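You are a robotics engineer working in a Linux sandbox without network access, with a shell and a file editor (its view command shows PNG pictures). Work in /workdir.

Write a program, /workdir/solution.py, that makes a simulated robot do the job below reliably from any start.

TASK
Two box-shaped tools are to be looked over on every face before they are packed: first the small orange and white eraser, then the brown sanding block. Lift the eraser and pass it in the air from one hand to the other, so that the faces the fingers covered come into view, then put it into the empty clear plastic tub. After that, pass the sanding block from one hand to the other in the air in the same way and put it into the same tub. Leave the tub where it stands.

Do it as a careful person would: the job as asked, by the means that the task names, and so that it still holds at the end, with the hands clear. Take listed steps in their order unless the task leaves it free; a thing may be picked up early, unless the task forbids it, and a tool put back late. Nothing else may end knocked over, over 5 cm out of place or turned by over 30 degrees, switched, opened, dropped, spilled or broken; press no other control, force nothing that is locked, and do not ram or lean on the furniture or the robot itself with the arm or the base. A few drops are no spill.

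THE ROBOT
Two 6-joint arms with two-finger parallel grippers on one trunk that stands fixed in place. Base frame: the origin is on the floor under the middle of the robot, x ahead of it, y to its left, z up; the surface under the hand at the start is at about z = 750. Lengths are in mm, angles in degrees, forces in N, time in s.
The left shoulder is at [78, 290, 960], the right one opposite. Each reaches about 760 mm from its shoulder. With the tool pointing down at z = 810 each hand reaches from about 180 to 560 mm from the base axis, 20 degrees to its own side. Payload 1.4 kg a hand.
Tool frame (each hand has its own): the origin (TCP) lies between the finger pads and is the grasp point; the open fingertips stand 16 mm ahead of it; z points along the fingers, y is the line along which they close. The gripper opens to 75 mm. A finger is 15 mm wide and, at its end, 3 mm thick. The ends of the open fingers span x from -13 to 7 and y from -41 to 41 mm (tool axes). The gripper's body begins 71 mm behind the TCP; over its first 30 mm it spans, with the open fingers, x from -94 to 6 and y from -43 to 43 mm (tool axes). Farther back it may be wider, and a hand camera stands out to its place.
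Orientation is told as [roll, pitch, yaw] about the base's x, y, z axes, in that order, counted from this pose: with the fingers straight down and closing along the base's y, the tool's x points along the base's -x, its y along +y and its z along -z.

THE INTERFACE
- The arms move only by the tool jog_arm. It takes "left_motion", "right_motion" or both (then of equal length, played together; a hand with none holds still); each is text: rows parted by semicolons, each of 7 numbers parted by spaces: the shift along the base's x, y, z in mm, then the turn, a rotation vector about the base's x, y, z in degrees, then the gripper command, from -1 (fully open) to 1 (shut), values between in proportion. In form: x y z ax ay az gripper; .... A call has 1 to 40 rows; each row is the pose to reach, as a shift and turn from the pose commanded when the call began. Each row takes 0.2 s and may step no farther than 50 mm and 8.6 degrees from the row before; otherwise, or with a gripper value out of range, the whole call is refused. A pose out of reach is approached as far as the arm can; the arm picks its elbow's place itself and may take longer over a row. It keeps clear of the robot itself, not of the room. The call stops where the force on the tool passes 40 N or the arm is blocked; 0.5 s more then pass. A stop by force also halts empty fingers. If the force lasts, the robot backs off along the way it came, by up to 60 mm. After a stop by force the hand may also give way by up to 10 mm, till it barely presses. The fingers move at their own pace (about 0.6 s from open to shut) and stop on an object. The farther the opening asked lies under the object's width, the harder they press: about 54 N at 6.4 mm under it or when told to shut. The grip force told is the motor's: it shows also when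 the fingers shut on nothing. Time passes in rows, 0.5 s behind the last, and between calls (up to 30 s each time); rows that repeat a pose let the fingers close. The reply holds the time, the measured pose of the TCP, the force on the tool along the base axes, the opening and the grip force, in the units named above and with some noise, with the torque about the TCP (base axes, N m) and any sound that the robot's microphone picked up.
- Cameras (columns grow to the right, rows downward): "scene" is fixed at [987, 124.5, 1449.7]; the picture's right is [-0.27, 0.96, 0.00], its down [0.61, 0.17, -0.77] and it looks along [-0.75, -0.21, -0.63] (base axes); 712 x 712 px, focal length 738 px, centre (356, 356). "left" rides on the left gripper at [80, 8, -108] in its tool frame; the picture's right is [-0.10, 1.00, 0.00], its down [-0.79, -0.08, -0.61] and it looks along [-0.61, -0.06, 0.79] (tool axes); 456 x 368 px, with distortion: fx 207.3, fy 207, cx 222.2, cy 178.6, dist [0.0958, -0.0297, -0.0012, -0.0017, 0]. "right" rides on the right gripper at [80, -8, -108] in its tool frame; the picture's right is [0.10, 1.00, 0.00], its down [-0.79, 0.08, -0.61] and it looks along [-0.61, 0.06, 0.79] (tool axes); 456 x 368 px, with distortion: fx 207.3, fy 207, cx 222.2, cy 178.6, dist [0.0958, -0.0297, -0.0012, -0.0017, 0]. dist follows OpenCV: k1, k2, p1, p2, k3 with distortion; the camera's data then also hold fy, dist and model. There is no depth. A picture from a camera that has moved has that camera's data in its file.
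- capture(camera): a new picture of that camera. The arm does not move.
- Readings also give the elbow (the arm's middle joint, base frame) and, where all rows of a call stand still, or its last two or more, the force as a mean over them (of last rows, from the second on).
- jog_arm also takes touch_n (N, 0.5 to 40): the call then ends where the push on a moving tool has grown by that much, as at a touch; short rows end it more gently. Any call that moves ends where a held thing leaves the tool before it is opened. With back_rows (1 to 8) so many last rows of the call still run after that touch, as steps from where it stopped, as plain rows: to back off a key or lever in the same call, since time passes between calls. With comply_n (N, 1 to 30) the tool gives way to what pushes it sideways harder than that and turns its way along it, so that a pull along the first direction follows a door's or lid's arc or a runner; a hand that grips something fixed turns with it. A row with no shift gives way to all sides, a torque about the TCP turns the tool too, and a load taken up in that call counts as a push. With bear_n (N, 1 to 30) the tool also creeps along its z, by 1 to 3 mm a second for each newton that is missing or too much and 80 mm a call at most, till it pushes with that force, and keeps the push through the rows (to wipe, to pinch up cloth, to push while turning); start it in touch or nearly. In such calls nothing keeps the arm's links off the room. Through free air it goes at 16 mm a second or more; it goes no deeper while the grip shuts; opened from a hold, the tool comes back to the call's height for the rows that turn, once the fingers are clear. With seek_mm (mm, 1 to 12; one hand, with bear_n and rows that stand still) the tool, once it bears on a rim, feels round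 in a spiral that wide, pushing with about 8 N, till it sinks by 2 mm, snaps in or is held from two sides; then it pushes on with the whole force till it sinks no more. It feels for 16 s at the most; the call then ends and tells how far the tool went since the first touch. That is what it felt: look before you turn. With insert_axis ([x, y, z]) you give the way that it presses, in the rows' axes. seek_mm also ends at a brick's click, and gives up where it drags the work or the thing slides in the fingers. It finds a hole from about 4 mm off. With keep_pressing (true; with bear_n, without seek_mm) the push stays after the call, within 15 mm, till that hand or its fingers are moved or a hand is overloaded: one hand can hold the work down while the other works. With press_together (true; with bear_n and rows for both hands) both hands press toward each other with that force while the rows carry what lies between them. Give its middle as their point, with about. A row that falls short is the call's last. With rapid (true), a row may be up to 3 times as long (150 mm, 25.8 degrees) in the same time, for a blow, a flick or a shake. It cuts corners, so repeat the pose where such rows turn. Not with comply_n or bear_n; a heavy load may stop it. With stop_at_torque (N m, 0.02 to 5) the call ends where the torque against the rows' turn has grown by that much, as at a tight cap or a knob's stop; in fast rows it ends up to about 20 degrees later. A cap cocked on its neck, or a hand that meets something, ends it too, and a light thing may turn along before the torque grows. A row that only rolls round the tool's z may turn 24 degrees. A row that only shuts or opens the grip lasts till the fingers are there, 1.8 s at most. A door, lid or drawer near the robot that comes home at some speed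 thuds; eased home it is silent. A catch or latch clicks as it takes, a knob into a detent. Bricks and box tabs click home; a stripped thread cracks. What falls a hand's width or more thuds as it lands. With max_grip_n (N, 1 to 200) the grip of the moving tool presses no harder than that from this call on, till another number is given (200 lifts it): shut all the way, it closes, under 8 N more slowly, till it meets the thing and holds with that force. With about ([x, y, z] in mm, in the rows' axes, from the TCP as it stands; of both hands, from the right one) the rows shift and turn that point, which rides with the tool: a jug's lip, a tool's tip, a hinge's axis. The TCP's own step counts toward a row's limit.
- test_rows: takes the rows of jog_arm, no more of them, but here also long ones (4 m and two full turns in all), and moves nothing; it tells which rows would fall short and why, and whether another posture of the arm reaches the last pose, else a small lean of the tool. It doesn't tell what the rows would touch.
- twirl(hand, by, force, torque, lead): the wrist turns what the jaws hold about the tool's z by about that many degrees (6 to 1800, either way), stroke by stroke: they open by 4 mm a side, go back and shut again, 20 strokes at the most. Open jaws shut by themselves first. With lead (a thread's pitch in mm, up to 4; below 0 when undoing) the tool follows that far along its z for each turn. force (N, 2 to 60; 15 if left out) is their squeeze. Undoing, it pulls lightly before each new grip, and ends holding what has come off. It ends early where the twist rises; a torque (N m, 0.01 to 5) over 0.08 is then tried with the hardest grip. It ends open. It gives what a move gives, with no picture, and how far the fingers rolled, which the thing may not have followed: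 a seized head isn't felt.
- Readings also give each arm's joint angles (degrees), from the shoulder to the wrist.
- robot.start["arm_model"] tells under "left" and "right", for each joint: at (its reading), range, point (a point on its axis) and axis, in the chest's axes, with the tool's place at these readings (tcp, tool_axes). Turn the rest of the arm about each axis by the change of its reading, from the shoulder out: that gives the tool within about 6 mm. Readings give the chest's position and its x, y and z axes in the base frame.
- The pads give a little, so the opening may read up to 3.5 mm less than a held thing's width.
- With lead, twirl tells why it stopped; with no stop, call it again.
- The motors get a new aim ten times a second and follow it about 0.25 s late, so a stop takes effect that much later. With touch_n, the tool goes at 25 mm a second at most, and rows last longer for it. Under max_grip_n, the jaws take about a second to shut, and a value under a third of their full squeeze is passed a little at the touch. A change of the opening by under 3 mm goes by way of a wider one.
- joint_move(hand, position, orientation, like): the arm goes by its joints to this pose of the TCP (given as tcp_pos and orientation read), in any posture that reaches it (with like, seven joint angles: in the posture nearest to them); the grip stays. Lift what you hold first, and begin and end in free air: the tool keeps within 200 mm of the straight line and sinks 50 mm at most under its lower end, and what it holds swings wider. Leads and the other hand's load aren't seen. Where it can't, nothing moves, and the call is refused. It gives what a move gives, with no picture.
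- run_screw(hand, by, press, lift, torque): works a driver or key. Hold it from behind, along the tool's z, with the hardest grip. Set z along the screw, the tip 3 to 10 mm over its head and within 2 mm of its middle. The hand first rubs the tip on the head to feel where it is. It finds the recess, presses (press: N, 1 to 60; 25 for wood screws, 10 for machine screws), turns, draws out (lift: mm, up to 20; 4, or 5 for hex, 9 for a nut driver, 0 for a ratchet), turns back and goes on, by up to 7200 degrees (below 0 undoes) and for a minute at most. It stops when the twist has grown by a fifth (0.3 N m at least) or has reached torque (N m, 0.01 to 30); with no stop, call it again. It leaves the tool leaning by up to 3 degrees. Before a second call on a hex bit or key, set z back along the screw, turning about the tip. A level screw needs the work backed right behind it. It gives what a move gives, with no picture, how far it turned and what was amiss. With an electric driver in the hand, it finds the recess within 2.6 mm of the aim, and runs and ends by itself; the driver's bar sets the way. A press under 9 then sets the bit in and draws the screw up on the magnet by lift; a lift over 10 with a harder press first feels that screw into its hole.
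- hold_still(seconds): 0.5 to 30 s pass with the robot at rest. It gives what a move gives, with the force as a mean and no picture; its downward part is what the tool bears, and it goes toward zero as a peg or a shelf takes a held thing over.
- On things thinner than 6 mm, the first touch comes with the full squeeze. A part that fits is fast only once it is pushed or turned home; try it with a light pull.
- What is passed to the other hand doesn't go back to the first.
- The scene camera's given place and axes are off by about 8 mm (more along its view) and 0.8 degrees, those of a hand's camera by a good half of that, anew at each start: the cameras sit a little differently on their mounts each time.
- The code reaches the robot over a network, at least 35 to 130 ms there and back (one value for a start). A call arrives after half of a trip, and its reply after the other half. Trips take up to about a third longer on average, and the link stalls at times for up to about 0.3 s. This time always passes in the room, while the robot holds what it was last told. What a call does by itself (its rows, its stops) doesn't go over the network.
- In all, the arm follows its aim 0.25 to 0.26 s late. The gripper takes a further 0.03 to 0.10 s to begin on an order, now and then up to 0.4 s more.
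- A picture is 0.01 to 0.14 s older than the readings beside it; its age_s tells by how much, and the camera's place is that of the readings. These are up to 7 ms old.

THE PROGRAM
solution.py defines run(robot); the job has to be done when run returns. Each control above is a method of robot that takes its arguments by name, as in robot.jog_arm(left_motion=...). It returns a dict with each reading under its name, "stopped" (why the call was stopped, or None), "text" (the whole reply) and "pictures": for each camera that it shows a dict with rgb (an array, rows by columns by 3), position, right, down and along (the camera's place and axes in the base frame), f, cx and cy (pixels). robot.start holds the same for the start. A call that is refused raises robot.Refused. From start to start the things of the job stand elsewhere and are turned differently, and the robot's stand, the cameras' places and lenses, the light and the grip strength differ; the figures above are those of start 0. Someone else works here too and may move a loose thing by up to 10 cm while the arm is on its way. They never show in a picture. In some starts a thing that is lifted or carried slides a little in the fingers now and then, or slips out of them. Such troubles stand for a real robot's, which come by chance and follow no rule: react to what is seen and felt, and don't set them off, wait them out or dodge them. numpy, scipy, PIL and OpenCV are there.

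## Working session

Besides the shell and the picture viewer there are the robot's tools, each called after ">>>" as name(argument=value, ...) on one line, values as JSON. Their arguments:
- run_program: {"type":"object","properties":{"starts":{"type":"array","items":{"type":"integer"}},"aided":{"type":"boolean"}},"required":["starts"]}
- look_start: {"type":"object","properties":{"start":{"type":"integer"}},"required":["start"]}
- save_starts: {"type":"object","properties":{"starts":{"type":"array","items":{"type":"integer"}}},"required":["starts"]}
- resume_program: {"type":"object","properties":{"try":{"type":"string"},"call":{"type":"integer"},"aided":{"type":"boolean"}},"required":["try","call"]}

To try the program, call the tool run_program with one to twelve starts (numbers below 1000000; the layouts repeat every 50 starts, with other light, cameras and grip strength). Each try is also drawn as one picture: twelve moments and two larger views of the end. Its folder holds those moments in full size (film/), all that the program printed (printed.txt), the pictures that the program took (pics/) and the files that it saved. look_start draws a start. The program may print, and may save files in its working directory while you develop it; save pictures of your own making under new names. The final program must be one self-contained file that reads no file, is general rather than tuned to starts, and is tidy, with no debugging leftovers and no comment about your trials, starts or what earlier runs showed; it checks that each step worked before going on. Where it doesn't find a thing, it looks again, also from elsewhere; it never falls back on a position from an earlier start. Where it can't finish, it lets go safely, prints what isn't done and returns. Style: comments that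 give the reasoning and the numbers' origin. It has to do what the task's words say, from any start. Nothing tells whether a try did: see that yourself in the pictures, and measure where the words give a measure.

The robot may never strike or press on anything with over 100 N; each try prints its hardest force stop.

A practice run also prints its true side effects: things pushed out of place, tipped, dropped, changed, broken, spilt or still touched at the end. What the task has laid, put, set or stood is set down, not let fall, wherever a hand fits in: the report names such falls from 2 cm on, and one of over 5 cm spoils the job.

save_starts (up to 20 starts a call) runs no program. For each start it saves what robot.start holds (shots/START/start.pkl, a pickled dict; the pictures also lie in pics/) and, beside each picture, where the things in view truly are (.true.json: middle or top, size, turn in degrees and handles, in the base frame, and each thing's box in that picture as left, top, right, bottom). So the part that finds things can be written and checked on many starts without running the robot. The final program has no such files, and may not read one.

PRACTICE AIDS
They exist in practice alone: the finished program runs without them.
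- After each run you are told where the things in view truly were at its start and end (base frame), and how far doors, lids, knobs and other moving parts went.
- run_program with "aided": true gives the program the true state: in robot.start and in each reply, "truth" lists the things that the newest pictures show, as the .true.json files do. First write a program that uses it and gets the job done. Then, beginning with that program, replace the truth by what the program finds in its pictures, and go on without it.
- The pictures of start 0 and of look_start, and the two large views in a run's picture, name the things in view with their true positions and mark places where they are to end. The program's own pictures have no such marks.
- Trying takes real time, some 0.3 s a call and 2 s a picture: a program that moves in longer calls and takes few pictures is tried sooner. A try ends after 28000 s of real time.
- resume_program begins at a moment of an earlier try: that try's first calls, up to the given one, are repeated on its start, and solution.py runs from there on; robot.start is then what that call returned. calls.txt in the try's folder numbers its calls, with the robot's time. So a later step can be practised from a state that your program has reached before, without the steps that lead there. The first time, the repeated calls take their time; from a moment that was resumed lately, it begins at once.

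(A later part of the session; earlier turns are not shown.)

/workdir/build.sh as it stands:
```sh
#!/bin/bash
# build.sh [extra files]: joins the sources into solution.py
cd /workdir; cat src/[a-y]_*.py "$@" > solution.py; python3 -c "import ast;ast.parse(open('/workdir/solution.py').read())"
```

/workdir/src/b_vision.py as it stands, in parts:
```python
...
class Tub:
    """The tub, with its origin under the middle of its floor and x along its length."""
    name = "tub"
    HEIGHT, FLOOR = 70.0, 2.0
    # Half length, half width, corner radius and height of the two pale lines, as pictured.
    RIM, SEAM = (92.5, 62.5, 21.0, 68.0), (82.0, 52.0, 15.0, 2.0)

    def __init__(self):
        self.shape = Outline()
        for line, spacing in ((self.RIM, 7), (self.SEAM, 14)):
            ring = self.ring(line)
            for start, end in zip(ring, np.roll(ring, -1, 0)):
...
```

```bash
cd /workdir && cat src/c_arm.py src/c_plan.py
```

```text
# ---------------------------------------------------------------- the arms' geometry

class Arm:
    """Joint angles from tool poses and back, for one pose or a stack, by the robot's arm model."""
    JOINTS = [0, 1, 3, 4, 5, 6]       # the third of the seven readings is no joint

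    def __init__(self, start, side):
        model = start["arm_model"][side]
        chest = pose(true_axes(np.array(start["chest axes"]).T), start["chest position"])
        self.at = np.array(model["at"])[self.JOINTS] * DEG
        self.low, self.high = np.array(model["range"])[self.JOINTS].T * DEG
        self.points = p = carry(chest, np.array(model["point"])[self.JOINTS])
        self.axes = a = unit(np.array(model["axis"])[self.JOINTS] @ chest[:3, :3].T)
        self.home = chest @ pose(true_axes(np.array(model["tool_axes"]).T), model["tcp"])
        self.wrist = p[5] + a[5] * ((p[4] - p[5]) @ a[5])      # where the last two axes meet
        self.upper, self.fore = p[2] - p[1], p[3] - p[2]
        self.bend = angle_about(a[1], self.upper, self.fore)
        # The arm stalls shortly before its elbow is straight, so that counts as a limit.
        self.low[2] = self.at[2] - self.bend + 12 * DEG

    def swing(self, joint, angle):
        point = self.points[joint]
        return pose(place=point) @ turned(self.axes[joint], angle) @ pose(place=-point)

    def tool(self, joints):
        result = self.home
        for joint in reversed(range(6)):
            result = self.swing(joint, joints[..., joint] - self.at[joint]) @ result
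        return result

    def joints(self, tool):
        """The elbow-up posture.  The first joint turns the arm's plane through the wrist; the
        next three are parallel and pitch the hand in that plane; the last two make up the rest."""
        p, a = self.points, self.axes
        motion = tool @ inverse(self.home)
        slew = angle_about(a[0], self.wrist - p[0], carry(motion, self.wrist[None])[..., 0, :] - p[0])
        motion = self.swing(0, -slew) @ motion
        pitch = angle_about(a[1], a[5], motion[..., :3, :3] @ a[5])
        rest = turned(a[1], -pitch) @ motion
        tilt = angle_about(a[4], a[5], rest[..., :3, :3] @ a[5])
        roll = angle_about(a[5], a[4], (turned(a[4], -tilt) @ rest)[..., :3, :3] @ a[4])
        span = (carry(motion, self.wrist[None])[..., 0, :] - p[1]
                - turned(a[1], pitch)[..., :3, :3] @ (self.wrist - p[3]))
        upper, fore = np.linalg.norm(self.upper), np.linalg.norm(self.fore)
        cosine = ((span ** 2).sum(-1) - upper ** 2 - fore ** 2) / (2 * upper * fore)
        # Beyond reach the bend goes on below zero, so that a search can tell how far beyond.
        elbow = np.arccos(np.clip(cosine, -1, 1)) - np.maximum(cosine - 1, 0) - self.bend
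        shoulder = angle_about(a[1], self.upper + turned(a[1], elbow)[..., :3, :3] @ self.fore, span)
        changes = np.stack([slew, shoulder, elbow, pitch - shoulder - elbow, tilt, roll], -1)
        return (self.at + changes + np.pi) % (2 * np.pi) - np.pi

    def margin(self, tool):
        """Degrees that the tightest joint has to spare at this pose."""
        joints = self.joints(tool)
        return np.minimum(joints - self.low, self.high - joints).min(-1) / DEG


# ---------------------------------------------------------------- planning

# Each plan is the cheapest of many candidates.  A cost grows with the square of what a
# candidate lacks of a comfortable margin; small costs on top prefer an upright tool.
SPARE = 14.0                          # degrees that each joint should have left
ROOM = 12.0                           # mm that the hand should keep from things
TRAVEL_Z = TABLE_Z + Tub.HEIGHT + 25  # on its way the hand stays above this, clear of the tub
MOST_LEAN = 26 * DEG


def search(cost, low, high):
    """The parameters of least cost between these bounds; cost takes a stack of parameter sets."""
    return differential_evolution(lambda tries: cost(tries.T), list(zip(low, high)), popsize=20, maxiter=60,
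                                  seed=0, vectorized=True, updating="deferred", polish=False).x


def lack(value, wanted):
    return np.maximum(wanted - value, 0) ** 2


def leaning(pitch, roll):
    """A turn about the tool's y, which leaves the pads' planes as they are, then about its x."""
    return turned(X, roll) @ turned(Y, pitch)


def reaching_to(tool, points, depth):
    """The tool poses, moved along their parent's z till the foremost of these points is at depth."""
    return shifted(z=depth - carry(tool, points)[..., 2].max(-1)) @ tool


def in_tub(tub, at):
    return bool(TUB.distance(carry(inverse(tub), at[None, :3, 3]) * (1, 1, 0), inside=True)[0] > 0)


def room_among(points, things, inside):
    """Least distance of each set of points from the tub and the boxes in things: {model: pose}."""
    room = np.full(points.shape[:-2], np.inf)
    for model, at in things.items():
        local = carry(inverse(at), points)
        room = np.minimum(room, (TUB.distance(local, inside) if model is TUB else model.distance(local)).min(-1))
    return room


class Grasp:
    """How a hand takes a lying box: by its two sides, near one end.

    The other end is then on the camera's side, where the fingers' edges are straight and
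    leave most room for the second hand."""

    def __init__(self, arm, box, at, others):
        index, up = upper_side(at)
        self.upright = squaring(at, frame(at[:3, 0 if index else 1], -up))
        length, self.width, height = np.abs(self.upright[:3, :3].T) @ box.size
        self.opening = min(self.width + 24, FULL_OPENING)
        # The tips stop short of the table: by 1 mm at a thin box, as they need all its height.
        self.depth = min(height - min(height / 12, 4), 28)
        self.arm, self.at, self.others, self.length, self.height = arm, at, others, length, height
        self.points = gripper_points(self.opening)
        self.inside = in_tub(others[TUB], at)
        choice = search(lambda tries: self.judge(tries)[0], (-1, -MOST_LEAN, -MOST_LEAN, 0), (1, MOST_LEAN, MOST_LEAN, 1))
        self.cost, self.spare, self.room, self.tool, self.way = (value[0] for value in self.judge(choice[None]))
        self.possible = index != 0 and self.spare > 3 and self.room > 2

    def judge(self, tries):
        flip, pitch, roll, slant = tries.T
        from_end = 13 + (self.length - 62) / 3        # the pads then cover about the outer third
        lean = shifted(x=from_end - self.length / 2) @ leaning(pitch, roll)
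        # Leaning sideways, the tool is shifted so that the tips still straddle the box evenly.
        lean = shifted(y=-lean[:, 1, 2] * (FINGER_TIP - self.depth / 2)) @ lean
        tool = self.upright @ turned(Z, np.pi * (flip > 0)) @ reaching_to(
            lean, self.points[:8], self.depth - self.height / 2)
        world = self.at @ tool
        way = -world[:, :3, 2] * slant[:, None] + Z * (1 - slant[:, None])
        way /= way[:, 2:]
        path = np.array([pose(place=rise * way) @ world for rise in (0, 15, 35, 95)])
        spare = self.arm.margin(path[[0, -1]]).min(0)
        room = room_among(carry(path[:3], self.points), self.others, self.inside).min(0)
        cost = (lack(spare, SPARE) + 2 * lack(room, ROOM) + 0.02 * lack(spare, 30)
                + (pitch / (8 * DEG)) ** 2 + (roll / (3 * DEG)) ** 2 + (1 - slant) ** 2)
        return cost, spare, room, tool, way @ self.at[:3, :3]


def second_grip(size, offset, pitch):
    """Tool pose of the second hand in a box's axes, if those are named as the tool's own.

    The tool stands back from the middle by offset.  Its tips reach over the middle of the
    pads' faces but stop 3 mm short of the far side, on which the box is to be stood."""
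    tool = shifted(x=-offset) @ turned(Y, pitch)
    return reaching_to(tool, gripper_points(0)[:8], min(size[2] - 3, 38) - size[2] / 2)


class Placing:
    """Where in the tub a hand sets a box down, and along which way it goes in and out.

    Far parts of the table can only be reached with a leaning tool.  Before the pass the grip
    is still open to choice (held is None), and is pitched so that the box stays level."""

    def __init__(self, arm, box, things, held=None, keep_from=None, across=(-40, 40)):
        self.arm, self.box, self.things, self.held, self.keep_from = arm, box, things, held, keep_from
        self.square = turned(X, 90 * DEG) if held is None else squaring(held, np.eye(3))
        self.size = np.abs(self.square[:3, :3].T) @ box.size
        self.opening = min(self.size[1] + 12, FULL_OPENING)
        self.points = gripper_points(self.opening)
        self.aside = across[0] * across[1] >= 0
        choice = search(lambda tries: self.judge(tries)[0],
                        (-55, across[0], -np.pi, -MOST_LEAN, -MOST_LEAN, -MOST_LEAN, 0),
                        (55, across[1], np.pi, MOST_LEAN, MOST_LEAN, MOST_LEAN, 1))
        self.pitch = choice[3]
        self.choice = choice #dev
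        self.cost, self.spare, self.room, self.thing, self.way = (value[0] for value in self.judge(choice[None]))
        self.possible = self.spare > 3 and self.room > 2

    def judge(self, tries):
        along, across, turn, pitch, tilt, roll, slant = tries.T
        if self.held is None:
            grip = self.square @ second_grip(self.size, self.size[0] / 4, pitch)
        else:
            grip, pitch = inverse(self.held), 0
        thing = shifted(along, across) @ turned(Z, turn) @ pose(DOWN) @ leaning(tilt, roll) @ inverse(self.square)
        thing = shifted(z=TUB.FLOOR - carry(thing, self.box.corners)[..., 2].min(-1)) @ thing
        tub = self.things[TUB]
        tool = tub @ thing @ grip
        way = -tool[:, :3, 2] * slant[:, None] + Z * (1 - slant[:, None])
        way /= way[:, 2:]
        rises = np.array([pose(place=rise * way) for rise in (0, 20, 45, 70, 95)])
        spare = self.arm.margin(rises[[0, -1]] @ tool).min(0)
        points = np.concatenate([carry(rises[:4] @ tool, self.points),
                                 carry(rises[:4] @ tub @ thing, self.box.points)], -2)
        room = room_among(points, self.things, True).min(0)
        # A box that is let go while tilted by more than some 20 degrees would topple.
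        cost = (lack(spare, SPARE) + 2 * lack(room, ROOM) + 0.02 * lack(spare, 30) + (1 - slant) ** 2
                + (pitch / (10 * DEG)) ** 2 + (tilt / (3 * DEG)) ** 2 + (roll / (4 * DEG)) ** 2)
        if self.keep_from:
            cost += lack(room_among(carry(tub @ thing, self.box.points), self.keep_from, True), 24) / 2
        if self.aside:
            cost += lack(np.abs(across), 22) / 10
        return cost, spare, room, thing, way @ tub[:3, :3]


def shared_placing(arms, tub):
    """The eraser's placing that leaves the block, which the other arm brings, a good place too."""
    plans = []
    for across in ((-40, 0), (0, 40)):
        block = Placing(arms[1], BLOCK, {TUB: tub}, across=across)
        eraser = Placing(arms[0], ERASER, {TUB: tub}, keep_from={BLOCK: tub @ block.thing})
        plans.append((block.cost + eraser.cost, eraser, block))
    return min(plans, key=lambda plan: plan[0])[1:]


class Passing:
    """How the second hand takes a box from the first, and where in the air they meet.

    The second hand comes from the side, at right angles to the first and with its straight
    edges facing the first one's, and closes on the two faces that the first does not cover."""
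    STAND_OFF, RETREAT = 75.0, 70.0    # mm that the hands are back along their z, before and after

    def __init__(self, giver, taker, box, pitch):
        self.giver, self.taker, self.box = giver, taker, box
        held = giver.held
        square = squaring(held, np.eye(3)) @ pose(frame(-X, SIDE[giver.side] * Y))
        self.size = size = np.abs(square[:3, :3].T) @ box.size
        self.opening = min(size[1] + 26, FULL_OPENING)
        self.release = min(size[2] + 20, FULL_OPENING)
        # As near the middle as leaves room between the hands; if none does, with less pitch.
        offsets = np.arange(size[0] / 6, size[0] / 2 - 9)
        for share in (1, 0.5, 0):
            grips = square @ second_grip(size, offsets, np.full(len(offsets), pitch * share))
            rooms = self.between(held @ grips)
            choice = np.argmin(2 * lack(rooms, ROOM + 2) + 4 * np.arange(len(offsets)))
            self.grip, self.room = grips[choice], rooms[choice]
            if self.room > ROOM - 4:
                break
        # Around this pose both arms have most to spare: the first hand points forward on the
        # second one's side, and the second hand's camera looks down on the box.
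        self.usual = pose(frame((0, -0.6 * SIDE[giver.side], -0.8), X), (490, -200 * SIDE[giver.side], 950))
        choice = search(lambda tries: self.judge(tries)[0], (-60, -80, -30, *[-0.5] * 3), (60, 80, 50, *[0.5] * 3))
        self.cost, self.spare, self.tool = (value[0] for value in self.judge(choice[None]))
        self.choice = choice #dev
        self.possible = self.spare > 3 and self.room > 3 and size[1] < FULL_OPENING - 10

    def between(self, takers):
        """Least room between the hands as one comes and the other goes; takers in the giver's axes."""
        backs = [shifted(z=-back) for back in (0, 15, 30)]
        ways = np.array([takers @ back for back in backs] + [inverse(back) @ takers for back in backs])
        return np.minimum(
            gripper_distance(carry(ways, gripper_points(self.opening, 4)), self.release).min((0, -1)),
            gripper_distance(carry(inverse(ways), gripper_points(self.release, 4)), self.opening).min((0, -1)))

    def judge(self, tries):
        shift, turn = tries[:, :3], tries[:, 3:]
        giver = pose(rot(turn) @ self.usual[:3, :3], self.usual[:3, 3] + shift)
        taker = giver @ self.giver.held @ self.grip
        spare, low = np.inf, np.inf
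        for hand, tool, back in ((self.giver, giver, self.RETREAT), (self.taker, taker, self.STAND_OFF)):
            ends = np.array([tool, tool @ shifted(z=-back)])
            spare = np.minimum(spare, hand.arm.margin(ends).min(0))
            low = np.minimum(low, carry(ends, gripper_points(FULL_OPENING, 30))[..., 2].min((0, -1)))
        cost = lack(spare, 28) / 4 + lack(low, TRAVEL_Z) + ((shift / 25) ** 2 + (turn / (6 * DEG)) ** 2).sum(1)
        return cost, spare, giver
```

```bash
cd /workdir && cat src/d_hand.py src/e_job.py
```

```text
# ---------------------------------------------------------------- moving a hand

# How far each joint's command can change before friction lets the joint follow (either way
# from the middle), from the difference between commanded and read angles.
PLAY = np.array([0.2, 0.7, 0.35, 0.2, 0.3, 0.2]) * DEG
ROW_TURN, MOST_ROWS = 6.5 * DEG, 40   # under the interface's 8.6 degrees a row; its rows a call
BRISK, GENTLE = 35.0, 8.0             # mm a row: in free air, and close to things


def line(a, b):
    """Closely spaced poses on the straight way from a to b."""
    shift, turn = difference(a, b)
    share = np.linspace(0, 1, 2 + int(np.linalg.norm(shift) + np.linalg.norm(turn) / DEG))[:, None]
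    return pose(rot(share * turn) @ a[:3, :3], a[:3, 3] + share * shift)


def camera_pose(picture):
    axes = np.column_stack([picture["right"], picture["down"], picture["along"]])
    return pose(true_axes(axes), picture["position"])


class Hand:
    """One arm with its gripper and camera.  All its poses are as the robot reads them."""

    def __init__(self, robot, side, readings):
        self.robot, self.side, self.readings = robot, side, readings
        self.arm = Arm(robot.start, side)
        self.grip = -1.0
        self.slack = np.zeros(6)          # where each joint's command stands within its play
        self.box, self.held = None, None  # what it holds, and that box's pose in tool axes
        self.way_out = None               # while it is among things: the pose from which it came
        picture = robot.start["pictures"][side]
        self.given_mount = inverse(self.tool) @ camera_pose(picture)
        self.mount_quality, self.mount = fit_mount(picture, self.given_mount, side, self.opening)

    @property
    def tool(self):
        axes = Rotation.from_euler("xyz", self.readings[self.side + "_orientation"], degrees=True)
        return pose(axes.as_matrix() @ DOWN, self.readings[self.side + "_tcp_pos"])

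    @property
    def opening(self):
        return self.readings[self.side + "_opening"]

    def jog(self, rows):
        text = ";".join(" ".join("%.2f" % value for value in (*row, self.grip)) for row in rows)
        self.readings.update(self.robot.jog_arm(**{self.side + "_motion": text}))
        if self.readings["stopped"]:
            self.slack = np.zeros(6)
            raise Trouble("the %s hand was stopped: %s" % (self.side, self.readings["stopped"]))

    def set_opening(self, opening):
        grip = 1 - 2 * opening / FULL_OPENING
        if grip != self.grip:
            self.grip = grip
            self.jog(np.zeros((2, 6)))

    def grips(self, width):
        """Whether the shut fingers stand on something this wide; the pads give by up to 3.5 mm."""
        return self.grip == 1 and width - 5 < self.opening < width + 3

    def holds(self):
        """Whether the box that the hand took is still in it."""
        if self.box and not self.grips(np.abs(self.held[1, :3]).round() @ self.box.size):
            self.box = None
        return self.box is not None

    def let_go(self, opening):
        self.box = None
        self.set_opening(opening)

    def follow(self, path, pace):
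        """Run along closely spaced poses, the first of which is where the hand is."""
        steps = [difference(a, b) for a, b in zip(path, path[1:])]
        effort = np.cumsum([0] + [max(np.linalg.norm(shift) / pace, np.linalg.norm(turn) / ROW_TURN)
                                  for shift, turn in steps])
        marks = np.linspace(0, effort[-1], 2 + int(effort[-1]))[1:-1]
        poses = path[[0, *np.searchsorted(effort, marks), -1]]
        before = self.arm.joints(self.tool)
        for first in range(0, len(poses) - 1, MOST_ROWS):
            rows = [difference(poses[first], p) for p in poses[first + 1:first + 1 + MOST_ROWS]]
            self.jog([(*shift, *turn / DEG) for shift, turn in rows])
        # A joint that moved was dragged along, so its command leads by the whole play.
        asked = self.arm.joints(path[-1]) - self.arm.joints(path[0])
        moved = self.arm.joints(self.tool) - before
        self.slack = np.where(np.abs(moved) > 0.25 * PLAY, np.sign(moved) * PLAY,
                              np.clip(self.slack + asked - moved, -PLAY, PLAY))

    def go(self, goal, pace=GENTLE, within=2.0, tries=3):
        """Go straight to a pose, and correct till the reading is within so many mm and degrees."""
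        if self.arm.margin(goal) < -6:
            raise Trouble("the %s hand cannot reach where it should go" % self.side)
        wanted = self.arm.joints(goal)
        for _ in range(tries):
            if apart(self.tool, goal) < within:
                return
            # Each joint is told to go beyond by the play that it has to take up.
            error = wanted - self.arm.joints(self.tool)
            beyond = np.where(np.abs(error) > 0.05 * DEG, np.sign(error) * PLAY - self.slack, 0)
            self.follow(line(self.tool, self.arm.tool(wanted + beyond)), pace)

    def travel(self, goal):
        """Go a long way by turning all joints evenly, raised wherever that would lead too low."""
        if apart(self.tool, goal) < 15:
            return
        start, end = self.arm.joints(self.tool), self.arm.joints(goal)
        path = self.arm.tool(np.linspace(start, end, 2 + int(4 * np.abs(end - start).max() / DEG)))
        points = gripper_points(FULL_OPENING, 30)
        if self.box:
            points = np.vstack([points, carry(self.held, self.box.corners)])
        raised = shifted(z=np.maximum(TRAVEL_Z - carry(path, points)[..., 2].min(1), 0)) @ path
        self.follow(np.concatenate([line(path[0], raised[0]), raised, line(raised[-1], goal)]), BRISK)
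        note(self.side, 'travel off', *difference(self.tool, goal), 'raised', (raised - path).max()) #dev

    def withdraw(self):
        """Go back out from among things, the way the hand came."""
        goal, self.way_out = self.way_out, None
        if goal is not None:
            self.go(goal, 2 * GENTLE, tries=1)

    def park(self):
        """Out to the side, clear of the other arm's work and of the scene camera's view."""
        self.travel(pose(DOWN, (300, 460 * SIDE[self.side], 1000)))

    def look(self):
        """A new picture from the hand's camera, with the hand's own parts masked."""
        picture = self.robot.capture(camera=self.side)["pictures"][self.side]
        tool = camera_pose(picture) @ inverse(self.given_mount)
        view = View(picture, tool @ self.mount)
        view.pivot = tool[:3, 3]
        view.hidden = view.cover([carry(tool, piece) for piece in gripper_pieces(self.opening)], 3)
        view.picture = picture #dev
        return view

    def check_load(self, view=None):
        """Make sure that the box is still held, and see where in the fingers it now sits."""
        box = self.box
        if not self.holds():
            raise Trouble("the %s hand has lost what it held" % self.side)
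        view, tool = view or self.look(), self.tool
        # The pads centre and square the box; it can only slide and turn in their plane.
        square = squaring(self.held, np.eye(3))
        angle = angle_about(Y, X, (self.held @ square)[:3, 0])
        guess = tool @ shifted(*self.held[:3, 3] * (1, 0, 1)) @ turned(Y, angle) @ inverse(square)
        prior = near(guess, np.array([8, 1.5, 8]), np.array([1.5, 10, 1.5]) * DEG, tool[:3, :3])
        quality, at = track(view, box, guess, prior, 12)
        show(view, 'load', box, at, quality) #dev
        note('load', self.side, quality, (inverse(tool) @ at)[:3, 3], rotvec(inverse(tool) @ at @ square) / DEG, 'was', self.held[:3, 3], 'op', self.opening) #dev
        if quality > SEEN:
            self.held = inverse(tool) @ at


# ---------------------------------------------------------------- the job

ATTEMPTS = 8                          # for each box; a slip or a moved thing costs one


def levelled(view, model, at, floor=TABLE_Z):
    """A fitted pose set level and moved along the line of sight till the thing is on the floor."""
    index, up = upper_side(at)
    height = floor + (0 if model is TUB else model.size[index] / 2)
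    return pose(rot(turn_onto(up, Z)) @ at[:3, :3], view.on_level(view.pixels(at[:3, 3]), height))


class Job:
    def __init__(self, robot):
        self.robot = robot
        readings = dict(robot.start)
        self.hands = {side: Hand(robot, side, readings) for side in SIDE}
        self.things = {}                  # where each thing that is not in a hand lies
        self.passed = {}                  # the hand to which each box has been passed
        self.packed = {}                  # each box that is in the tub, with its pose in the tub's axes

    def scene(self):
        picture = self.robot.capture(camera="scene")["pictures"]["scene"]
        view = View(picture, camera_pose(picture))
        view.picture = picture #dev
        return view

    def survey(self, models):
        """Find these things with the scene camera."""
        view = self.scene()
        for model in models:
            quality, at = find_tub(view) if model is TUB else find_box(view, model)
            show(view, 'survey', model, at, quality) #dev
            if quality < SEEN:
                raise Trouble("the %s was not found" % model.name)
            self.things[model] = levelled(view, model, at)
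            note('survey', model.name, quality, self.things[model][:3, 3], upper_side(at)[0]) #dev

    def steer(self, hand, sight, goal, within, up=None, looks=4):
        """Look and move in turn till the hand is seen to be at goal, a pose in the axes of a thing."""
        for _ in range(looks):
            at = sight()
            shift, turn = difference(hand.tool, at @ goal)
            note('  steer', shift, turn / DEG) #dev
            if apart(hand.tool, at @ goal) < within:
                return
            self.advance(hand, at, goal, up)

    @staticmethod
    def advance(hand, at, goal, up=None, **options):
        """Move the hand to a pose in the axes of a thing that it sees at `at`.

        A level thing that seems tilted shows by how much the hand's own tilt is misread; the
        shift is turned back by that, so that the hand goes truly down and not askew."""
        shift, turn = difference(hand.tool, at @ goal)
        if up is not None:
            shift = rot(turn_onto(at[:3, :3] @ up, Z)) @ shift
        hand.go(nudged(hand.tool, shift, turn), **options)

    def pick(self, box, hands):
        at = self.things[box]
        others = {model: p for model, p in self.things.items() if model is not box}
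        plans = [(Grasp(hand.arm, box, at, others), hand) for hand in hands]
        grasp, hand = min(plans, key=lambda plan: plan[0].cost)
        note('grasp', hand.side, grasp.cost, grasp.spare, grasp.room) #dev
        if not grasp.possible:
            raise Trouble("no hand can get at the %s" % box.name)
        hand.set_opening(grasp.opening)
        hand.travel(at @ pose(place=95 * grasp.way) @ grasp.tool)

        view = hand.look()
        quality, seen = refind_box(view, box, at, TABLE_Z)
        show(view, 'hover', box, seen, quality) #dev
        note('hover', quality, *difference(at, seen)) #dev
        if quality < SEEN:
            raise Trouble("the %s is not where it was seen" % box.name)
        others = {model: seen @ squaring(seen, at[:3, :3]) @ inverse(at) @ p for model, p in others.items()}
        grasp = Grasp(hand.arm, box, seen, others)
        note('grasp', hand.side, grasp.cost, grasp.spare, grasp.room) #dev
        up = upper_side(seen)[1] @ seen[:3, :3]
        above, entry = (pose(place=rise * grasp.way) @ grasp.tool for rise in (95, grasp.depth + 10))
        hand.set_opening(grasp.opening)
        hand.travel(seen @ above)

        def sight():
            nonlocal seen
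            view = hand.look()
            quality, now = track(view, box, seen, near(seen, 6, 2 * DEG), 8)
            show(view, 'pick', box, now, quality) #dev
            note('pick', quality, difference(seen, now)[0], difference(seen, now)[1] / DEG) #dev
            if quality < SEEN:
                raise Trouble("the %s is not where it was seen" % box.name)
            seen = now
            return seen

        hand.way_out = seen @ above
        self.advance(hand, seen, entry, up, pace=2 * GENTLE)
        self.steer(hand, sight, entry, 3, up)
        self.advance(hand, seen, grasp.tool, up)
        self.steer(hand, sight, grasp.tool, 3, up, looks=2)
        hand.set_opening(0)
        note('closed', hand.opening) #dev
        if not hand.grips(grasp.width):
            raise Trouble("the %s hand did not get the %s" % (hand.side, box.name))
        hand.box, hand.held = box, inverse(hand.tool) @ seen
        del self.things[box]
        hand.way_out = pose(place=95 * seen[:3, :3] @ grasp.way) @ hand.tool
        hand.withdraw()
        return hand

    def pass_over(self, box, giver):
        taker = self.hands[OTHER[giver.side]]
        giver.check_load()
        if box is ERASER:
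            placing = shared_placing((taker.arm, giver.arm), self.things[TUB])[0]
        else:
            placing = Placing(taker.arm, box, self.tub_things(self.things[TUB]))
        self.keep_from = placing.keep_from
        passing = Passing(giver, taker, box, placing.pitch)
        note('passing', passing.cost, passing.spare, passing.room, passing.choice, 'pitch', placing.pitch / DEG, inverse(passing.grip)[:3, 3]) #dev
        if not passing.possible:
            raise Trouble("the %s cannot be passed as it is held" % box.name)
        giver.travel(passing.tool)
        seen = giver.tool @ giver.held
        stand_off, entry = (passing.grip @ shifted(z=-back)
                            for back in (passing.STAND_OFF, min(passing.size[2], 38) + 10))
        taker.set_opening(passing.opening)
        taker.travel(seen @ stand_off)
        giver.check_load()
        seen = giver.tool @ giver.held
        in_front = [carry(inverse(giver.held), piece) for piece in gripper_pieces(giver.opening)]
        doubt = [12, 6 * DEG, 25]

        def sight():
            nonlocal seen
            view = taker.look()
            quality, now = track(view, box, seen, near(seen, *doubt[:2]), doubt[2], in_front)
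            show(view, 'pass', box, now, quality, in_front) #dev
            note('pass', quality, difference(seen, now)[0], difference(seen, now)[1] / DEG) #dev
            if quality < SEEN:
                raise Trouble("the %s hand does not see the %s" % (taker.side, box.name))
            seen, doubt[:] = now, (6, 3 * DEG, 8)
            return seen

        taker.way_out = taker.tool
        self.advance(taker, sight(), entry)
        self.steer(taker, sight, entry, 3)
        self.advance(taker, seen, passing.grip)
        self.steer(taker, sight, passing.grip, 3, looks=2)
        self.scene() #dev
        taker.set_opening(0)
        note('closed', taker.opening, giver.opening) #dev
        if not taker.grips(passing.size[1]):
            raise Trouble("the %s hand did not get the %s" % (taker.side, box.name))
        taker.box, taker.held, taker.way_out = box, inverse(taker.tool) @ seen, None
        self.passed[box] = taker
        giver.way_out = giver.tool @ shifted(z=-passing.RETREAT)
        giver.let_go(passing.release)
        giver.withdraw()
        giver.park()

    def tub_things(self, tub):
        return {TUB: tub, **{box: tub @ at for box, at in self.packed.items()}}

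    def set_down(self, box, hand):
        hand.check_load()
        tub = self.things[TUB]

        def plan(tub):
            keep_from = self.keep_from and {BLOCK: tub @ inverse(self.things[TUB]) @ self.keep_from[BLOCK]}
            placing = Placing(hand.arm, box, self.tub_things(tub), hand.held, keep_from)
            note('placing', placing.cost, placing.spare, placing.room, placing.choice[:2], placing.choice[2:6] / DEG, placing.choice[6]) #dev
            if not placing.possible:
                raise Trouble("the %s hand cannot get the %s into the tub" % (hand.side, box.name))
            return placing

        def over(rise):
            return pose(place=rise * placing.way) @ placing.thing @ inverse(hand.held)

        placing = plan(tub)
        hand.travel(tub @ over(95))
        seen, first = tub, True

        def sight():
            nonlocal seen, first
            view = hand.look()
            hand.check_load(view)
            view.hidden |= view.cover([carry(hand.tool @ hand.held, box.corners)], 4)
            prior = resting(view, seen, TABLE_Z) if first else near(seen, 6, 2 * DEG)
            quality, now = track(view, TUB, seen, prior, 30 if first else 8)
            show(view, 'tub', TUB, now, quality) #dev
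            note('tub', quality, difference(seen, now)[0], difference(seen, now)[1] / DEG) #dev
            if quality < SEEN:
                raise Trouble("the tub is not where it was seen")
            seen, first = now, False
            return seen

        placing = plan(sight())
        hand.travel(seen @ over(95))
        hand.way_out = seen @ over(95)
        self.advance(hand, seen, over(80), Z)
        self.steer(hand, sight, over(80), 4, Z)
        self.advance(hand, seen, over(25), Z)
        self.advance(hand, sight(), over(25), Z)
        self.advance(hand, seen, over(-2), Z, tries=1)
        sight() #dev
        note('down', (inverse(seen) @ hand.tool @ hand.held)[:3, 3], placing.thing[:3, 3]) #dev
        hand.way_out = pose(place=95 * placing.way @ seen[:3, :3].T) @ hand.tool
        hand.let_go(placing.opening)
        hand.withdraw()
        self.packed[box] = placing.thing
        view = hand.look()
        show(view, 'after', box, seen @ placing.thing, 0) #dev

    def deliver(self, box):
        self.survey([model for model in (TUB, ERASER, BLOCK) if model not in self.packed])
        giver = self.pick(box, self.hands.values())
        self.pass_over(box, giver)
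        self.set_down(box, self.passed[box])


def run(robot):
    job = Job(robot)
    for hand in job.hands.values():
        hand.park()
    for box in (ERASER, BLOCK):
        job.deliver(box)
    for hand in job.hands.values():
        hand.park()
```

```bash
cd /workdir && cat dev/spy.py dev/lib.py dev/vw.py; ls dev runs
```

```text
# ---- development only
import pickle as _pickle, traceback as _tb, time as _time
LOG = []
class _Spy:
    def __init__(s, robot): s._r = robot; s.start = robot.start; s.Refused = robot.Refused; LOG.append(('start', {}, robot.start))
    def __getattr__(s, name):
        def call(**k):
            r = getattr(s._r, name)(**k); LOG.append((name, k, r)); return r
        return call
NOTES = []
def note(*a):
    with np.printoptions(precision=1, suppress=True, linewidth=200):
        NOTES.append('[%d] ' % (len(LOG) - 1) + ' '.join('%.2f' % x if isinstance(x, (float, np.floating)) else str(x) for x in a))
def keep(tag, **k): LOG.append((tag, k, {}))
_run = run
def run(robot):
    try: _run(_Spy(robot))
    except Exception: print(_tb.format_exc())
    finally:
        _pickle.dump(LOG, open('log.pkl', 'wb')); open('notes.txt', 'w').write('\n'.join(NOTES) + '\n')
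SHOWN = []
def show(view, tag, model, at, quality, in_front=None):
    im = cv2.resize((255 * (view.picture['rgb'][..., ::-1] / 255.) ** 0.7).astype(np.uint8), None, fx=2, fy=2, interpolation=cv2.INTER_CUBIC)
    if at is not None:
        t = Traced(view, model, at, in_front)
        if len(t.points):
            for p, k, st in zip(t.pixels, t.kind, t.edges(view, 1.5)[1]):
                cv2.circle(im, tuple(np.rint(p * 2 + .5).astype(int)), 1, (255, 255, 0) if k == CREASE else (0, 255, 0) if st > .5 else (0, 0, 255), -1)
    cv2.putText(im, '%d %s %s %.2f' % (len(LOG) - 1, tag, model.name, quality), (8, 28), 0, 0.9, (0, 255, 255), 2)
    cv2.imwrite('v%03d_%03d_%s.jpg' % (len(SHOWN), len(LOG) - 1, tag), im); SHOWN.append(1)
    keep_fit.append((len(LOG) - 1, tag, model.name, at, quality, in_front, view.camera, view.pivot, np.packbits(view.hidden)))
keep_fit = []
_run2 = run
def run(robot):
    try: _run2(robot)
    finally: _pickle.dump(keep_fit, open('fits.pkl', 'wb'))
import sys,pickle,json,glob,time,numpy as np,cv2
np.set_printoptions(precision=1,suppress=True,linewidth=200)
for f in sorted(glob.glob('/workdir/src/[a-y]_*.py')): exec(compile(open(f).read(),f,'exec'))
def campose(p): return pose(Rotation.from_matrix(np.c_[p['right'],p['down'],p['along']]).as_matrix(),p['position'])
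def start(s): return pickle.load(open(f'/workdir/shots/{s}/start.pkl','rb'))
def truth(s): return {x['name']:x for x in json.load(open(f'/workdir/shots/{s}/pics/000_scene.true.json'))['things']}
def yaw(p): return np.degrees(np.arctan2(p[1,0],p[0,0]))
def draw(pic,view,items,sc=2,crop=None):
    im=cv2.resize((255*(pic['rgb'][...,::-1]/255.)**0.75).astype(np.uint8),None,fx=sc,fy=sc,interpolation=cv2.INTER_CUBIC)
    for model,at,fr in items:
        if at is None: continue
        t=Traced(view,model,at,fr)
        if not len(t.points): continue
        o,s,_=t.edges(view,1.5)
        for p,k,st in zip(t.pixels,t.kind,s): cv2.circle(im,tuple(np.rint((p+.5)*sc-.5).astype(int)),1,(255,255,0) if k==CREASE else (0,255,0) if st>.5 else (0,0,255),-1)
    return im
def tile(ims,cols,out='/workdir/dev/a.jpg'):
    ims=list(ims)
    while len(ims)%cols: ims.append(ims[0]*0)
    cv2.imwrite(out,np.vstack([np.hstack(ims[i:i+cols]) for i in range(0,len(ims),cols)]))
def ori(o): return Rotation.from_euler('xyz',o,degrees=True).as_matrix()@DOWN
def toolpose(st,h): return pose(ori(st[h+'_orientation']),st[h+'_tcp_pos'])
def given(st,h): return inverse(toolpose(st,h))@campose(st['pictures'][h])
def scatter(x,y,title,w=330,h=330):
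    im=np.full((h,w,3),255,np.uint8); x=np.array(x,float);y=np.array(y,float)
    x0,x1,y0,y1=x.min(),x.max(),y.min(),y.max(); f=lambda a,b:(int(30+(a-x0)/(x1-x0+1e-9)*(w-45)),int(h-25-(b-y0)/(y1-y0+1e-9)*(h-55)))
    cv2.line(im,f(0,y0),f(0,y1),(200,200,200)); cv2.line(im,f(x0,0),f(x1,0),(200,200,200))
    for a,b in zip(x,y): cv2.circle(im,f(a,b),3,(180,0,0),-1)
    for t,p in ((title,(60,14)),('%.2f'%y1,(0,30)),('%.2f'%y0,(0,h-25)),('%.1f'%x0,(25,h-5)),('%.1f'%x1,(w-40,h-5))): cv2.putText(im,t,p,0,0.45,(0,0,0))
    return cv2.rectangle(im,(0,0),(w-1,h-1),(0,0,0))
import sys,glob,cv2,numpy as np,re
# vw.py run from to [cols] [scale]: montage of the annotated views between these call numbers
d=glob.glob('/workdir/runs/%s*'%sys.argv[1])[0]; a,b=int(sys.argv[2]),int(sys.argv[3]); cols=int(sys.argv[4]) if len(sys.argv)>4 else 4; sc=float(sys.argv[5]) if len(sys.argv)>5 else .5
tags=sys.argv[6].split(',') if len(sys.argv)>6 else None
fs=[f for f in sorted(glob.glob(d+'/v*.jpg')) if a<=int(f.split('_')[-2])<=b and (not tags or f.split('_')[-1][:-4] in tags)]
ims=[cv2.resize(cv2.imread(f),(int(912*sc),int(736*sc)),interpolation=cv2.INTER_AREA) for f in fs]
while len(ims)%cols: ims.append(ims[0]*0)
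cv2.imwrite('/workdir/dev/a.jpg',np.vstack([np.hstack(ims[i:i+cols]) for i in range(0,len(ims),cols)]))
dev:
a.jpg
b.jpg
cam.py
col.py
f1.py
f2.py
fing.pkl
h0.jpg
h1.jpg
h2.jpg
h3.jpg
kin.py
lag.py
lag2.py
lib.py
m0.jpg
m12.jpg
m18.jpg
m24.jpg
m30.jpg
m36.jpg
m6.jpg
mont.py
p_play.py
p_shape.py
probe_base.py
search.py
search2.py
spy.py
summ.py
t_hand.py
t_mount.py
t_opt.py
t_plan.py
t_scene.py
t_tub.py
v_shape.py
vw.py

runs:
003_start0
004_start0
004_start1
004_start7
005_start0
005_start1
005_start17
005_start25
005_start3
005_start37
005_start7
005_start9
006_start2
007_start2
007_start4
007_start5
008_start0
009_start0
```

```bash
cd /workdir && sed -n 208,240p src/b_vision.py; cat runs/009_start0/notes.txt; cat runs/009_start0/printed.txt; ls runs/009_start0 | head -80
```

```text
        steps = np.abs(np.arange(-count, count + 1)) / (2 * radius)
        # An edge nearer to the far side of a narrow face belongs to that side.
        peak &= (steps <= 1) & (line[:, None] | (offsets > -self.face_width[:, None] / 2))
        best = np.argmax(np.where(peak, response * np.exp(-steps ** 2), -1), 1).clip(1, 2 * count - 1)
        rows = np.arange(len(best))
        a, b, c = (response[rows, best + k] for k in (-1, 0, 1))
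        fine = np.clip(0.5 * (a - c) / np.minimum(a - 2 * b + c, -1e-6), -0.5, 0.5)
        strength = np.where(peak[rows, best], np.clip(b / plain[rows, best], 0, 1), 0)
        return offsets[rows, best] + fine * pitch, strength, pitch


def slide(view, model, guesses, reach, in_front=None):
    """The guesses, each moved across the picture by up to reach pixels to where it suits best."""
    span = np.arange(-reach, reach + 1, 2.0)
    shifts = np.array(list(itertools.product(span, span)))
    found = []
    for guess in guesses:
        score = Traced(view, model, guess, in_front).contrast(view, shifts)
        middle = guess[:3, 3]
        ray = view.ray(view.pixels(middle) + shifts[np.argmax(score)])
        found.append((score.max(), pose(guess[:3, :3], view.camera[:3, 3] + ray * view.depth(middle))))
    return sorted(found, key=lambda item: -item[0])


def refine(view, model, at, prior, in_front, radii):
    """Pull a pose onto the picture's edges.  prior(pose) gives its doubts in standard deviations.

    Returns the pose and the share of the outline that then lies on an edge."""
    probes = np.diag([0.05] * 3 + [1e-3] * 3)
    for radius in radii:
        traced = Traced(view, model, at, in_front)
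        if len(traced.points) < 12:
            return at, 0.0
[1] left travel off [-1.8  1.5 -3.5] [-0.  0. -0.] raised 0.00
[2] right travel off [ 4.5 -0.3 -1. ] [-0. -0.  0.] raised 0.00
[3] survey tub 0.94 [400.    6.7 750. ] 2
[3] survey eraser 0.98 [ 518.9 -181.6  756. ] 2
[3] survey sanding block 1.00 [447.8 225.9 765. ] 2
[3] grasp right 1.93 20.62 12.01
[5] right travel off [ 0.4  1.8 -2.5] [-0. -0.  0.] raised 0.00
[6] hover 1.00 [ -5.9 -10.2  -1.9] [ 0.  -0.1 -0. ]
[6] grasp right 0.43 27.00 69.17
[7] right travel off [-3.9 -2.7  3.5] [-0. -0. -0.] raised 3.08
[10] pick 1.00 [-0.7  2.6  1.6] [ 1.3  3.3 -0.4]
[10]   steer [5.1 2.4 1.8] [ 1.3  3.2 -0.2]
[12] pick 1.00 [-0.6  0.4  1.6] [0.2 2.1 0.2]
[12]   steer [-1.1  0.   1.2] [ 0.2  2.6 -0. ]
[14] pick 1.00 [0.4 0.5 0.5] [-0.2  1.7  0.1]
[14]   steer [-0.   1.1  0.7] [-0.4  1.6  0.2]
[15] closed 21.00
[17] load right 0.96 [20.  -0.4  8.3] [-0.3  3.7 -0.3] was [19.9 -0.9 10.1] op 21.00
[17] passing 14.37 22.18 13.21 [-22.1 -12.    2.9  -0.1  -0.1   0.2] pitch -11.24 [16.8  0.   5.9]
[18] right travel off [ -0.3  -3.7 -18.3] [-0.  0. -0.] raised 51.75
[20] left travel off [ 0.7 -3.5 -2. ] [-0.  0. -0.] raised 0.00
[21] load right 0.82 [18.5 -0.1 12.7] [-0.1  3.2 -0.2] was [20.  -0.4  8.3] op 20.60
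[22] pass 1.00 [-5.1  2.9 11. ] [ 3.7 -1.9 -3.3]
[26] pass 0.98 [-0.5  0.3 -1.8] [ 0.1  0.3 -0.7]
[26]   steer [-0.5 -1.3  0.7] [ 0.2  0.2 -1.2]
[28] pass 0.76 [-1.3 -1.2 -0.2] [-0.1 -1.9  3.3]
[28]   steer [-1.4  0.2 -0.1] [ 0.  -2.2  3.8]
[31] pass 0.93 [-0.3 -0.4 -0.5] [-1.4 -0.8 -0.2]
[31]   steer [-0.7 -0.4  0.3] [-1.2 -0.6 -0.3]
[33] closed 10.90 20.60
[36] right travel off [ 0.5  1.2 -4.1] [-0. -0.  0.] raised 1.66
[37] load left 0.92 [19.5  0.7  1.3] [ 0.3 16.5  0.3] was [18.5  0.1  4. ] op 10.80
[37] placing 16.39 34.44 11.39 [-11.8  25.1] [-176.1   -2.9   -0.6   13.5] 0.93
[38] left travel off [ 3.2 -0.8 -0.3] [-0. -0. -0.] raised 4.77
[39] load left 0.31 [18. -0.  3.] [ 0.2 10.2 -1.4] was [19.5  0.7  1.3] op 10.70
[39] tub 0.87 [ -7.1 -17.9   4.4] [-2.2 -1.6  1.9]
[39] placing 16.46 38.91 11.33 [-11.5  25.1] [-176.    11.9   -0.4   13.5] 0.74
[40] left travel off [-1.3 -0.2  6.9] [-0. -0.  0.] raised 4.50
[44] load left 0.41 [19.2 -0.   2.4] [ 0.1 11.5 -1.2] was [19.5  0.7  1.3] op 10.70
[44] tub 0.94 [-0.4  0.8 -0.2] [-0.1  0.2  0.3]
[44]   steer [-1.6  1.4 -2.9] [0.3 0.5 0.4]
[46] load left 0.33 [33.8 -0.7  1.2] [-2.3 20.  -0.7] was [19.5  0.7  1.3] op 10.70
[46] tub 0.98 [-3.1  0.7 -0.8] [-0.2  0.5 -0.4]
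[49] load left 0.44 [12.6 -1.  -3.1] [-0.1 27.  -1. ] was [19.5  0.7  1.3] op 10.70
[49] tub 0.89 [-2.3  3.   0.1] [-0.  -0.4 -0. ]
[49] down [-14.5  23.2  16.3] [-11.5  25.1  14.3]
[53] survey tub 0.84 [400.2   6.8 750. ] 2
[53] survey sanding block 1.00 [447.8 225.9 765. ] 2
[53] grasp left 0.36 28.26 59.49
[55] left travel off [ -1.9   3.  -10. ] [0. 0. 0.] raised 3.11
[56] hover 1.00 [-0.2 -7.5 -0.5] [-0. -0.  0.]
[56] grasp left 0.10 29.04 60.09
[58] pick 0.97 [-2.9  1.9 -1. ] [-0.3 -0.1 -0.1]
[58]   steer [ 0.2 -0.3  0.1] [-0.3 -0.5  0.1]
[61] pick 0.95 [-1.7  1.1  0.3] [ 0.2 -0.2 -0.1]
[61]   steer [-1.2 -0.5 -0.8] [ 0.2 -0.1 -0.2]
[62] closed 61.00
[64] load left 0.95 [27.4  0.5  4.1] [ 0.2  2.5 -0.1] was [28.1 -0.6  3.5] op 61.00
[64] passing 9.95 23.75 21.94 [-17.8  14.4  -0.6   0.1  -0.1  -0.2] pitch -7.54 [19.5 -0.   7.3]
[65] left travel off [ -6.7  -2.  -12.7] [-0.  0. -0.] raised 70.77
[67] right travel off [ 1.1  2.3 -5.7] [ 0.  0. -0.] raised 0.00
[68] load left 0.96 [31.   0.2  6.6] [-0.1 -0.7  0.1] was [27.4  0.5  4.1] op 61.00
[69] pass 1.00 [  7.2   8.7 -17.5] [5.9 1.4 1.5]
[73] pass 1.00 [ 1.7 -2.7 -0.5] [ 0.1  0.4 -0. ]
[73]   steer [ 2.4 -2.  -2.7] [-0.1  0.4 -0.3]
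[75] pass 1.00 [ 0.4  0.1 -0.1] [-0.1  0.3  0.4]
[75]   steer [ 1.3 -1.1  0.4] [-0.2  0.2  0.4]
[77] pass 0.79 [ 0.1  1.6 -0.6] [-0.2  1.1  1.2]
[77]   steer [ 1.6  2.4 -0.4] [-0.2  1.2  1.2]
[79] closed 29.10 61.00
[82] left travel off [-0.1  2.4 -4.9] [ 0. -0. -0.] raised 0.00
[83] load right 0.83 [20.2  0.3 10.4] [0.1 5.1 0.5] was [21.8  0.1  8.7] op 29.20
[83] placing 2.65 22.65 12.01 [-14.3 -17.4] [ 2.1 -5.7 -0.7  4.9] 0.99
[84] right travel off [ 2.6 -2.9 -1.8] [0. 0. 0.] raised 34.88
[85] load right 0.84 [18.   0.3 15.9] [0.2 2.3 0.3] was [20.2  0.3 10.4] op 29.10
[85] tub 0.97 [ -7.1 -11.9   0.1] [-1.4  2.3  0.1]
[85] placing 3.28 21.46 11.95 [-14.9 -16.8] [-179.8   17.3    0.7   -5.3] 0.98
[86] right travel off [3.3 0.2 8.9] [-0. -0. -0.] raised 4.78
[88] load right 0.91 [18.2  0.8 17.5] [-0.  -0.1  0.1] was [18.   0.3 15.9] op 29.10
[88] tub 0.98 [-2.5  1.7 -1. ] [ 0.   0.3 -0.3]
[88]   steer [-3.3  0.9 -2.1] [-0.3  0.8 -0.3]
[90] load right 0.91 [18.7  0.8 18. ] [ 0.1 -0.1  0.2] was [18.2  0.8 17.5] op 29.10
[90] tub 0.98 [-1.4  1.8  0.3] [0.1 0.2 0.3]
[90]   steer [-0.9  1.   0.9] [ 0.2 -0.1  0.5]
[92] load right 0.90 [17.9  0.8 17.4] [-0.1 -0.2  0.1] was [18.7  0.8 18. ] op 29.10
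[92] tub 0.96 [ 2.7 -0.7  0.3] [ 0.3  0.2 -0.3]
[96] load right 0.91 [17.8  0.9 17.7] [-0.2 -0.4  0.2] was [17.9  0.8 17.4] op 29.10
[96] tub 0.98 [1.  0.8 0.5] [-0.3 -0.  -0. ]
[96] down [-16.1 -15.8  32.9] [-14.9 -16.8  34.9]
[100] right travel off [-3.3 -3.  -5.9] [-0. -0.  0.] raised 0.00
calls.txt
film
film.png
fits.pkl
log.pkl
notes.txt
pics
printed.txt
solution.py
v000_003_survey.jpg
v001_003_survey.jpg
v002_003_survey.jpg
v003_006_hover.jpg
v004_010_pick.jpg
v005_012_pick.jpg
v006_014_pick.jpg
v007_017_load.jpg
v008_021_load.jpg
v009_022_pass.jpg
v010_026_pass.jpg
v011_028_pass.jpg
v012_031_pass.jpg
v013_037_load.jpg
v014_039_load.jpg
v015_039_tub.jpg
v016_044_load.jpg
v017_044_tub.jpg
v018_046_load.jpg
v019_046_tub.jpg
v020_049_load.jpg
v021_049_tub.jpg
v022_052_after.jpg
v023_053_survey.jpg
v024_053_survey.jpg
v025_056_hover.jpg
v026_058_pick.jpg
v027_061_pick.jpg
v028_064_load.jpg
v029_068_load.jpg
v030_069_pass.jpg
v031_073_pass.jpg
v032_075_pass.jpg
v033_077_pass.jpg
v034_083_load.jpg
v035_085_load.jpg
v036_085_tub.jpg
v037_088_load.jpg
v038_088_tub.jpg
v039_090_load.jpg
v040_090_tub.jpg
v041_092_load.jpg
v042_092_tub.jpg
v043_096_load.jpg
v044_096_tub.jpg
v045_099_after.jpg
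```

View /workdir/start0/pics/000_scene.png

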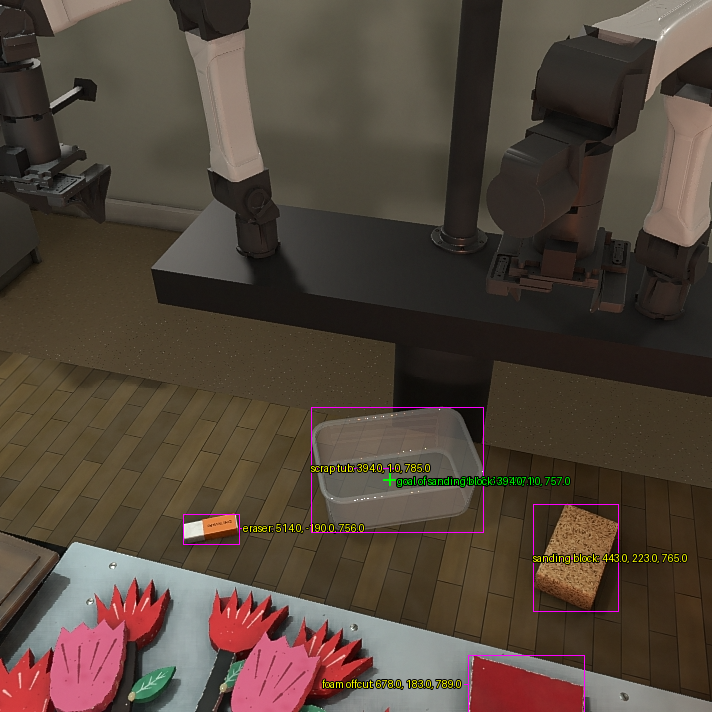

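```bash
cd /workdir && sed -i 's/HEIGHT, FLOOR = 70.0, 2.0/HEIGHT, FLOOR = 70.0, 4.0/' src/b_vision.py && ./build.sh dev/spy.py && sed -n 190,208p src/b_vision.py
```

```text
        """For each point: the offset of the best edge along its normal, and that edge's strength.

        Strength is about 1 for a plain edge and 0 where there is none."""
        line = self.kind == LINE
        pitch = np.where(line, np.maximum(0.5, LINE_WIDTH * self.scale / 8), 0.5)
        count = int(2 * radius) + 12
        offsets = np.arange(-count, count + 1) * pitch[:, None]
        track = self.pixels[:, None] + offsets[..., None] * self.normal[:, None]
        profile = np.mean([view.read(self.colour, track + k * self.along[:, None])
                           for k in (-1.5, 0, 1.5)], 0)
        level = gaussian_filter1d(profile, 4, axis=1)
        fall = -gaussian_filter1d(profile, 1.5, axis=1, order=1)
        ridge = -gaussian_filter1d(profile, 3.5, axis=1, order=2)
        response = np.where(line[:, None], ridge, np.where((self.kind == CREASE)[:, None], abs(fall), fall))
        plain = np.where(line[:, None], 0.002 * level,
                         np.where((self.colour == DARK)[:, None], 1.5, 0.06 * level + 0.4))
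        peak = np.zeros(response.shape, bool)
        peak[:, 1:-1] = (response[:, 1:-1] > response[:, :-2]) & (response[:, 1:-1] >= response[:, 2:])
        steps = np.abs(np.arange(-count, count + 1)) / (2 * radius)
```

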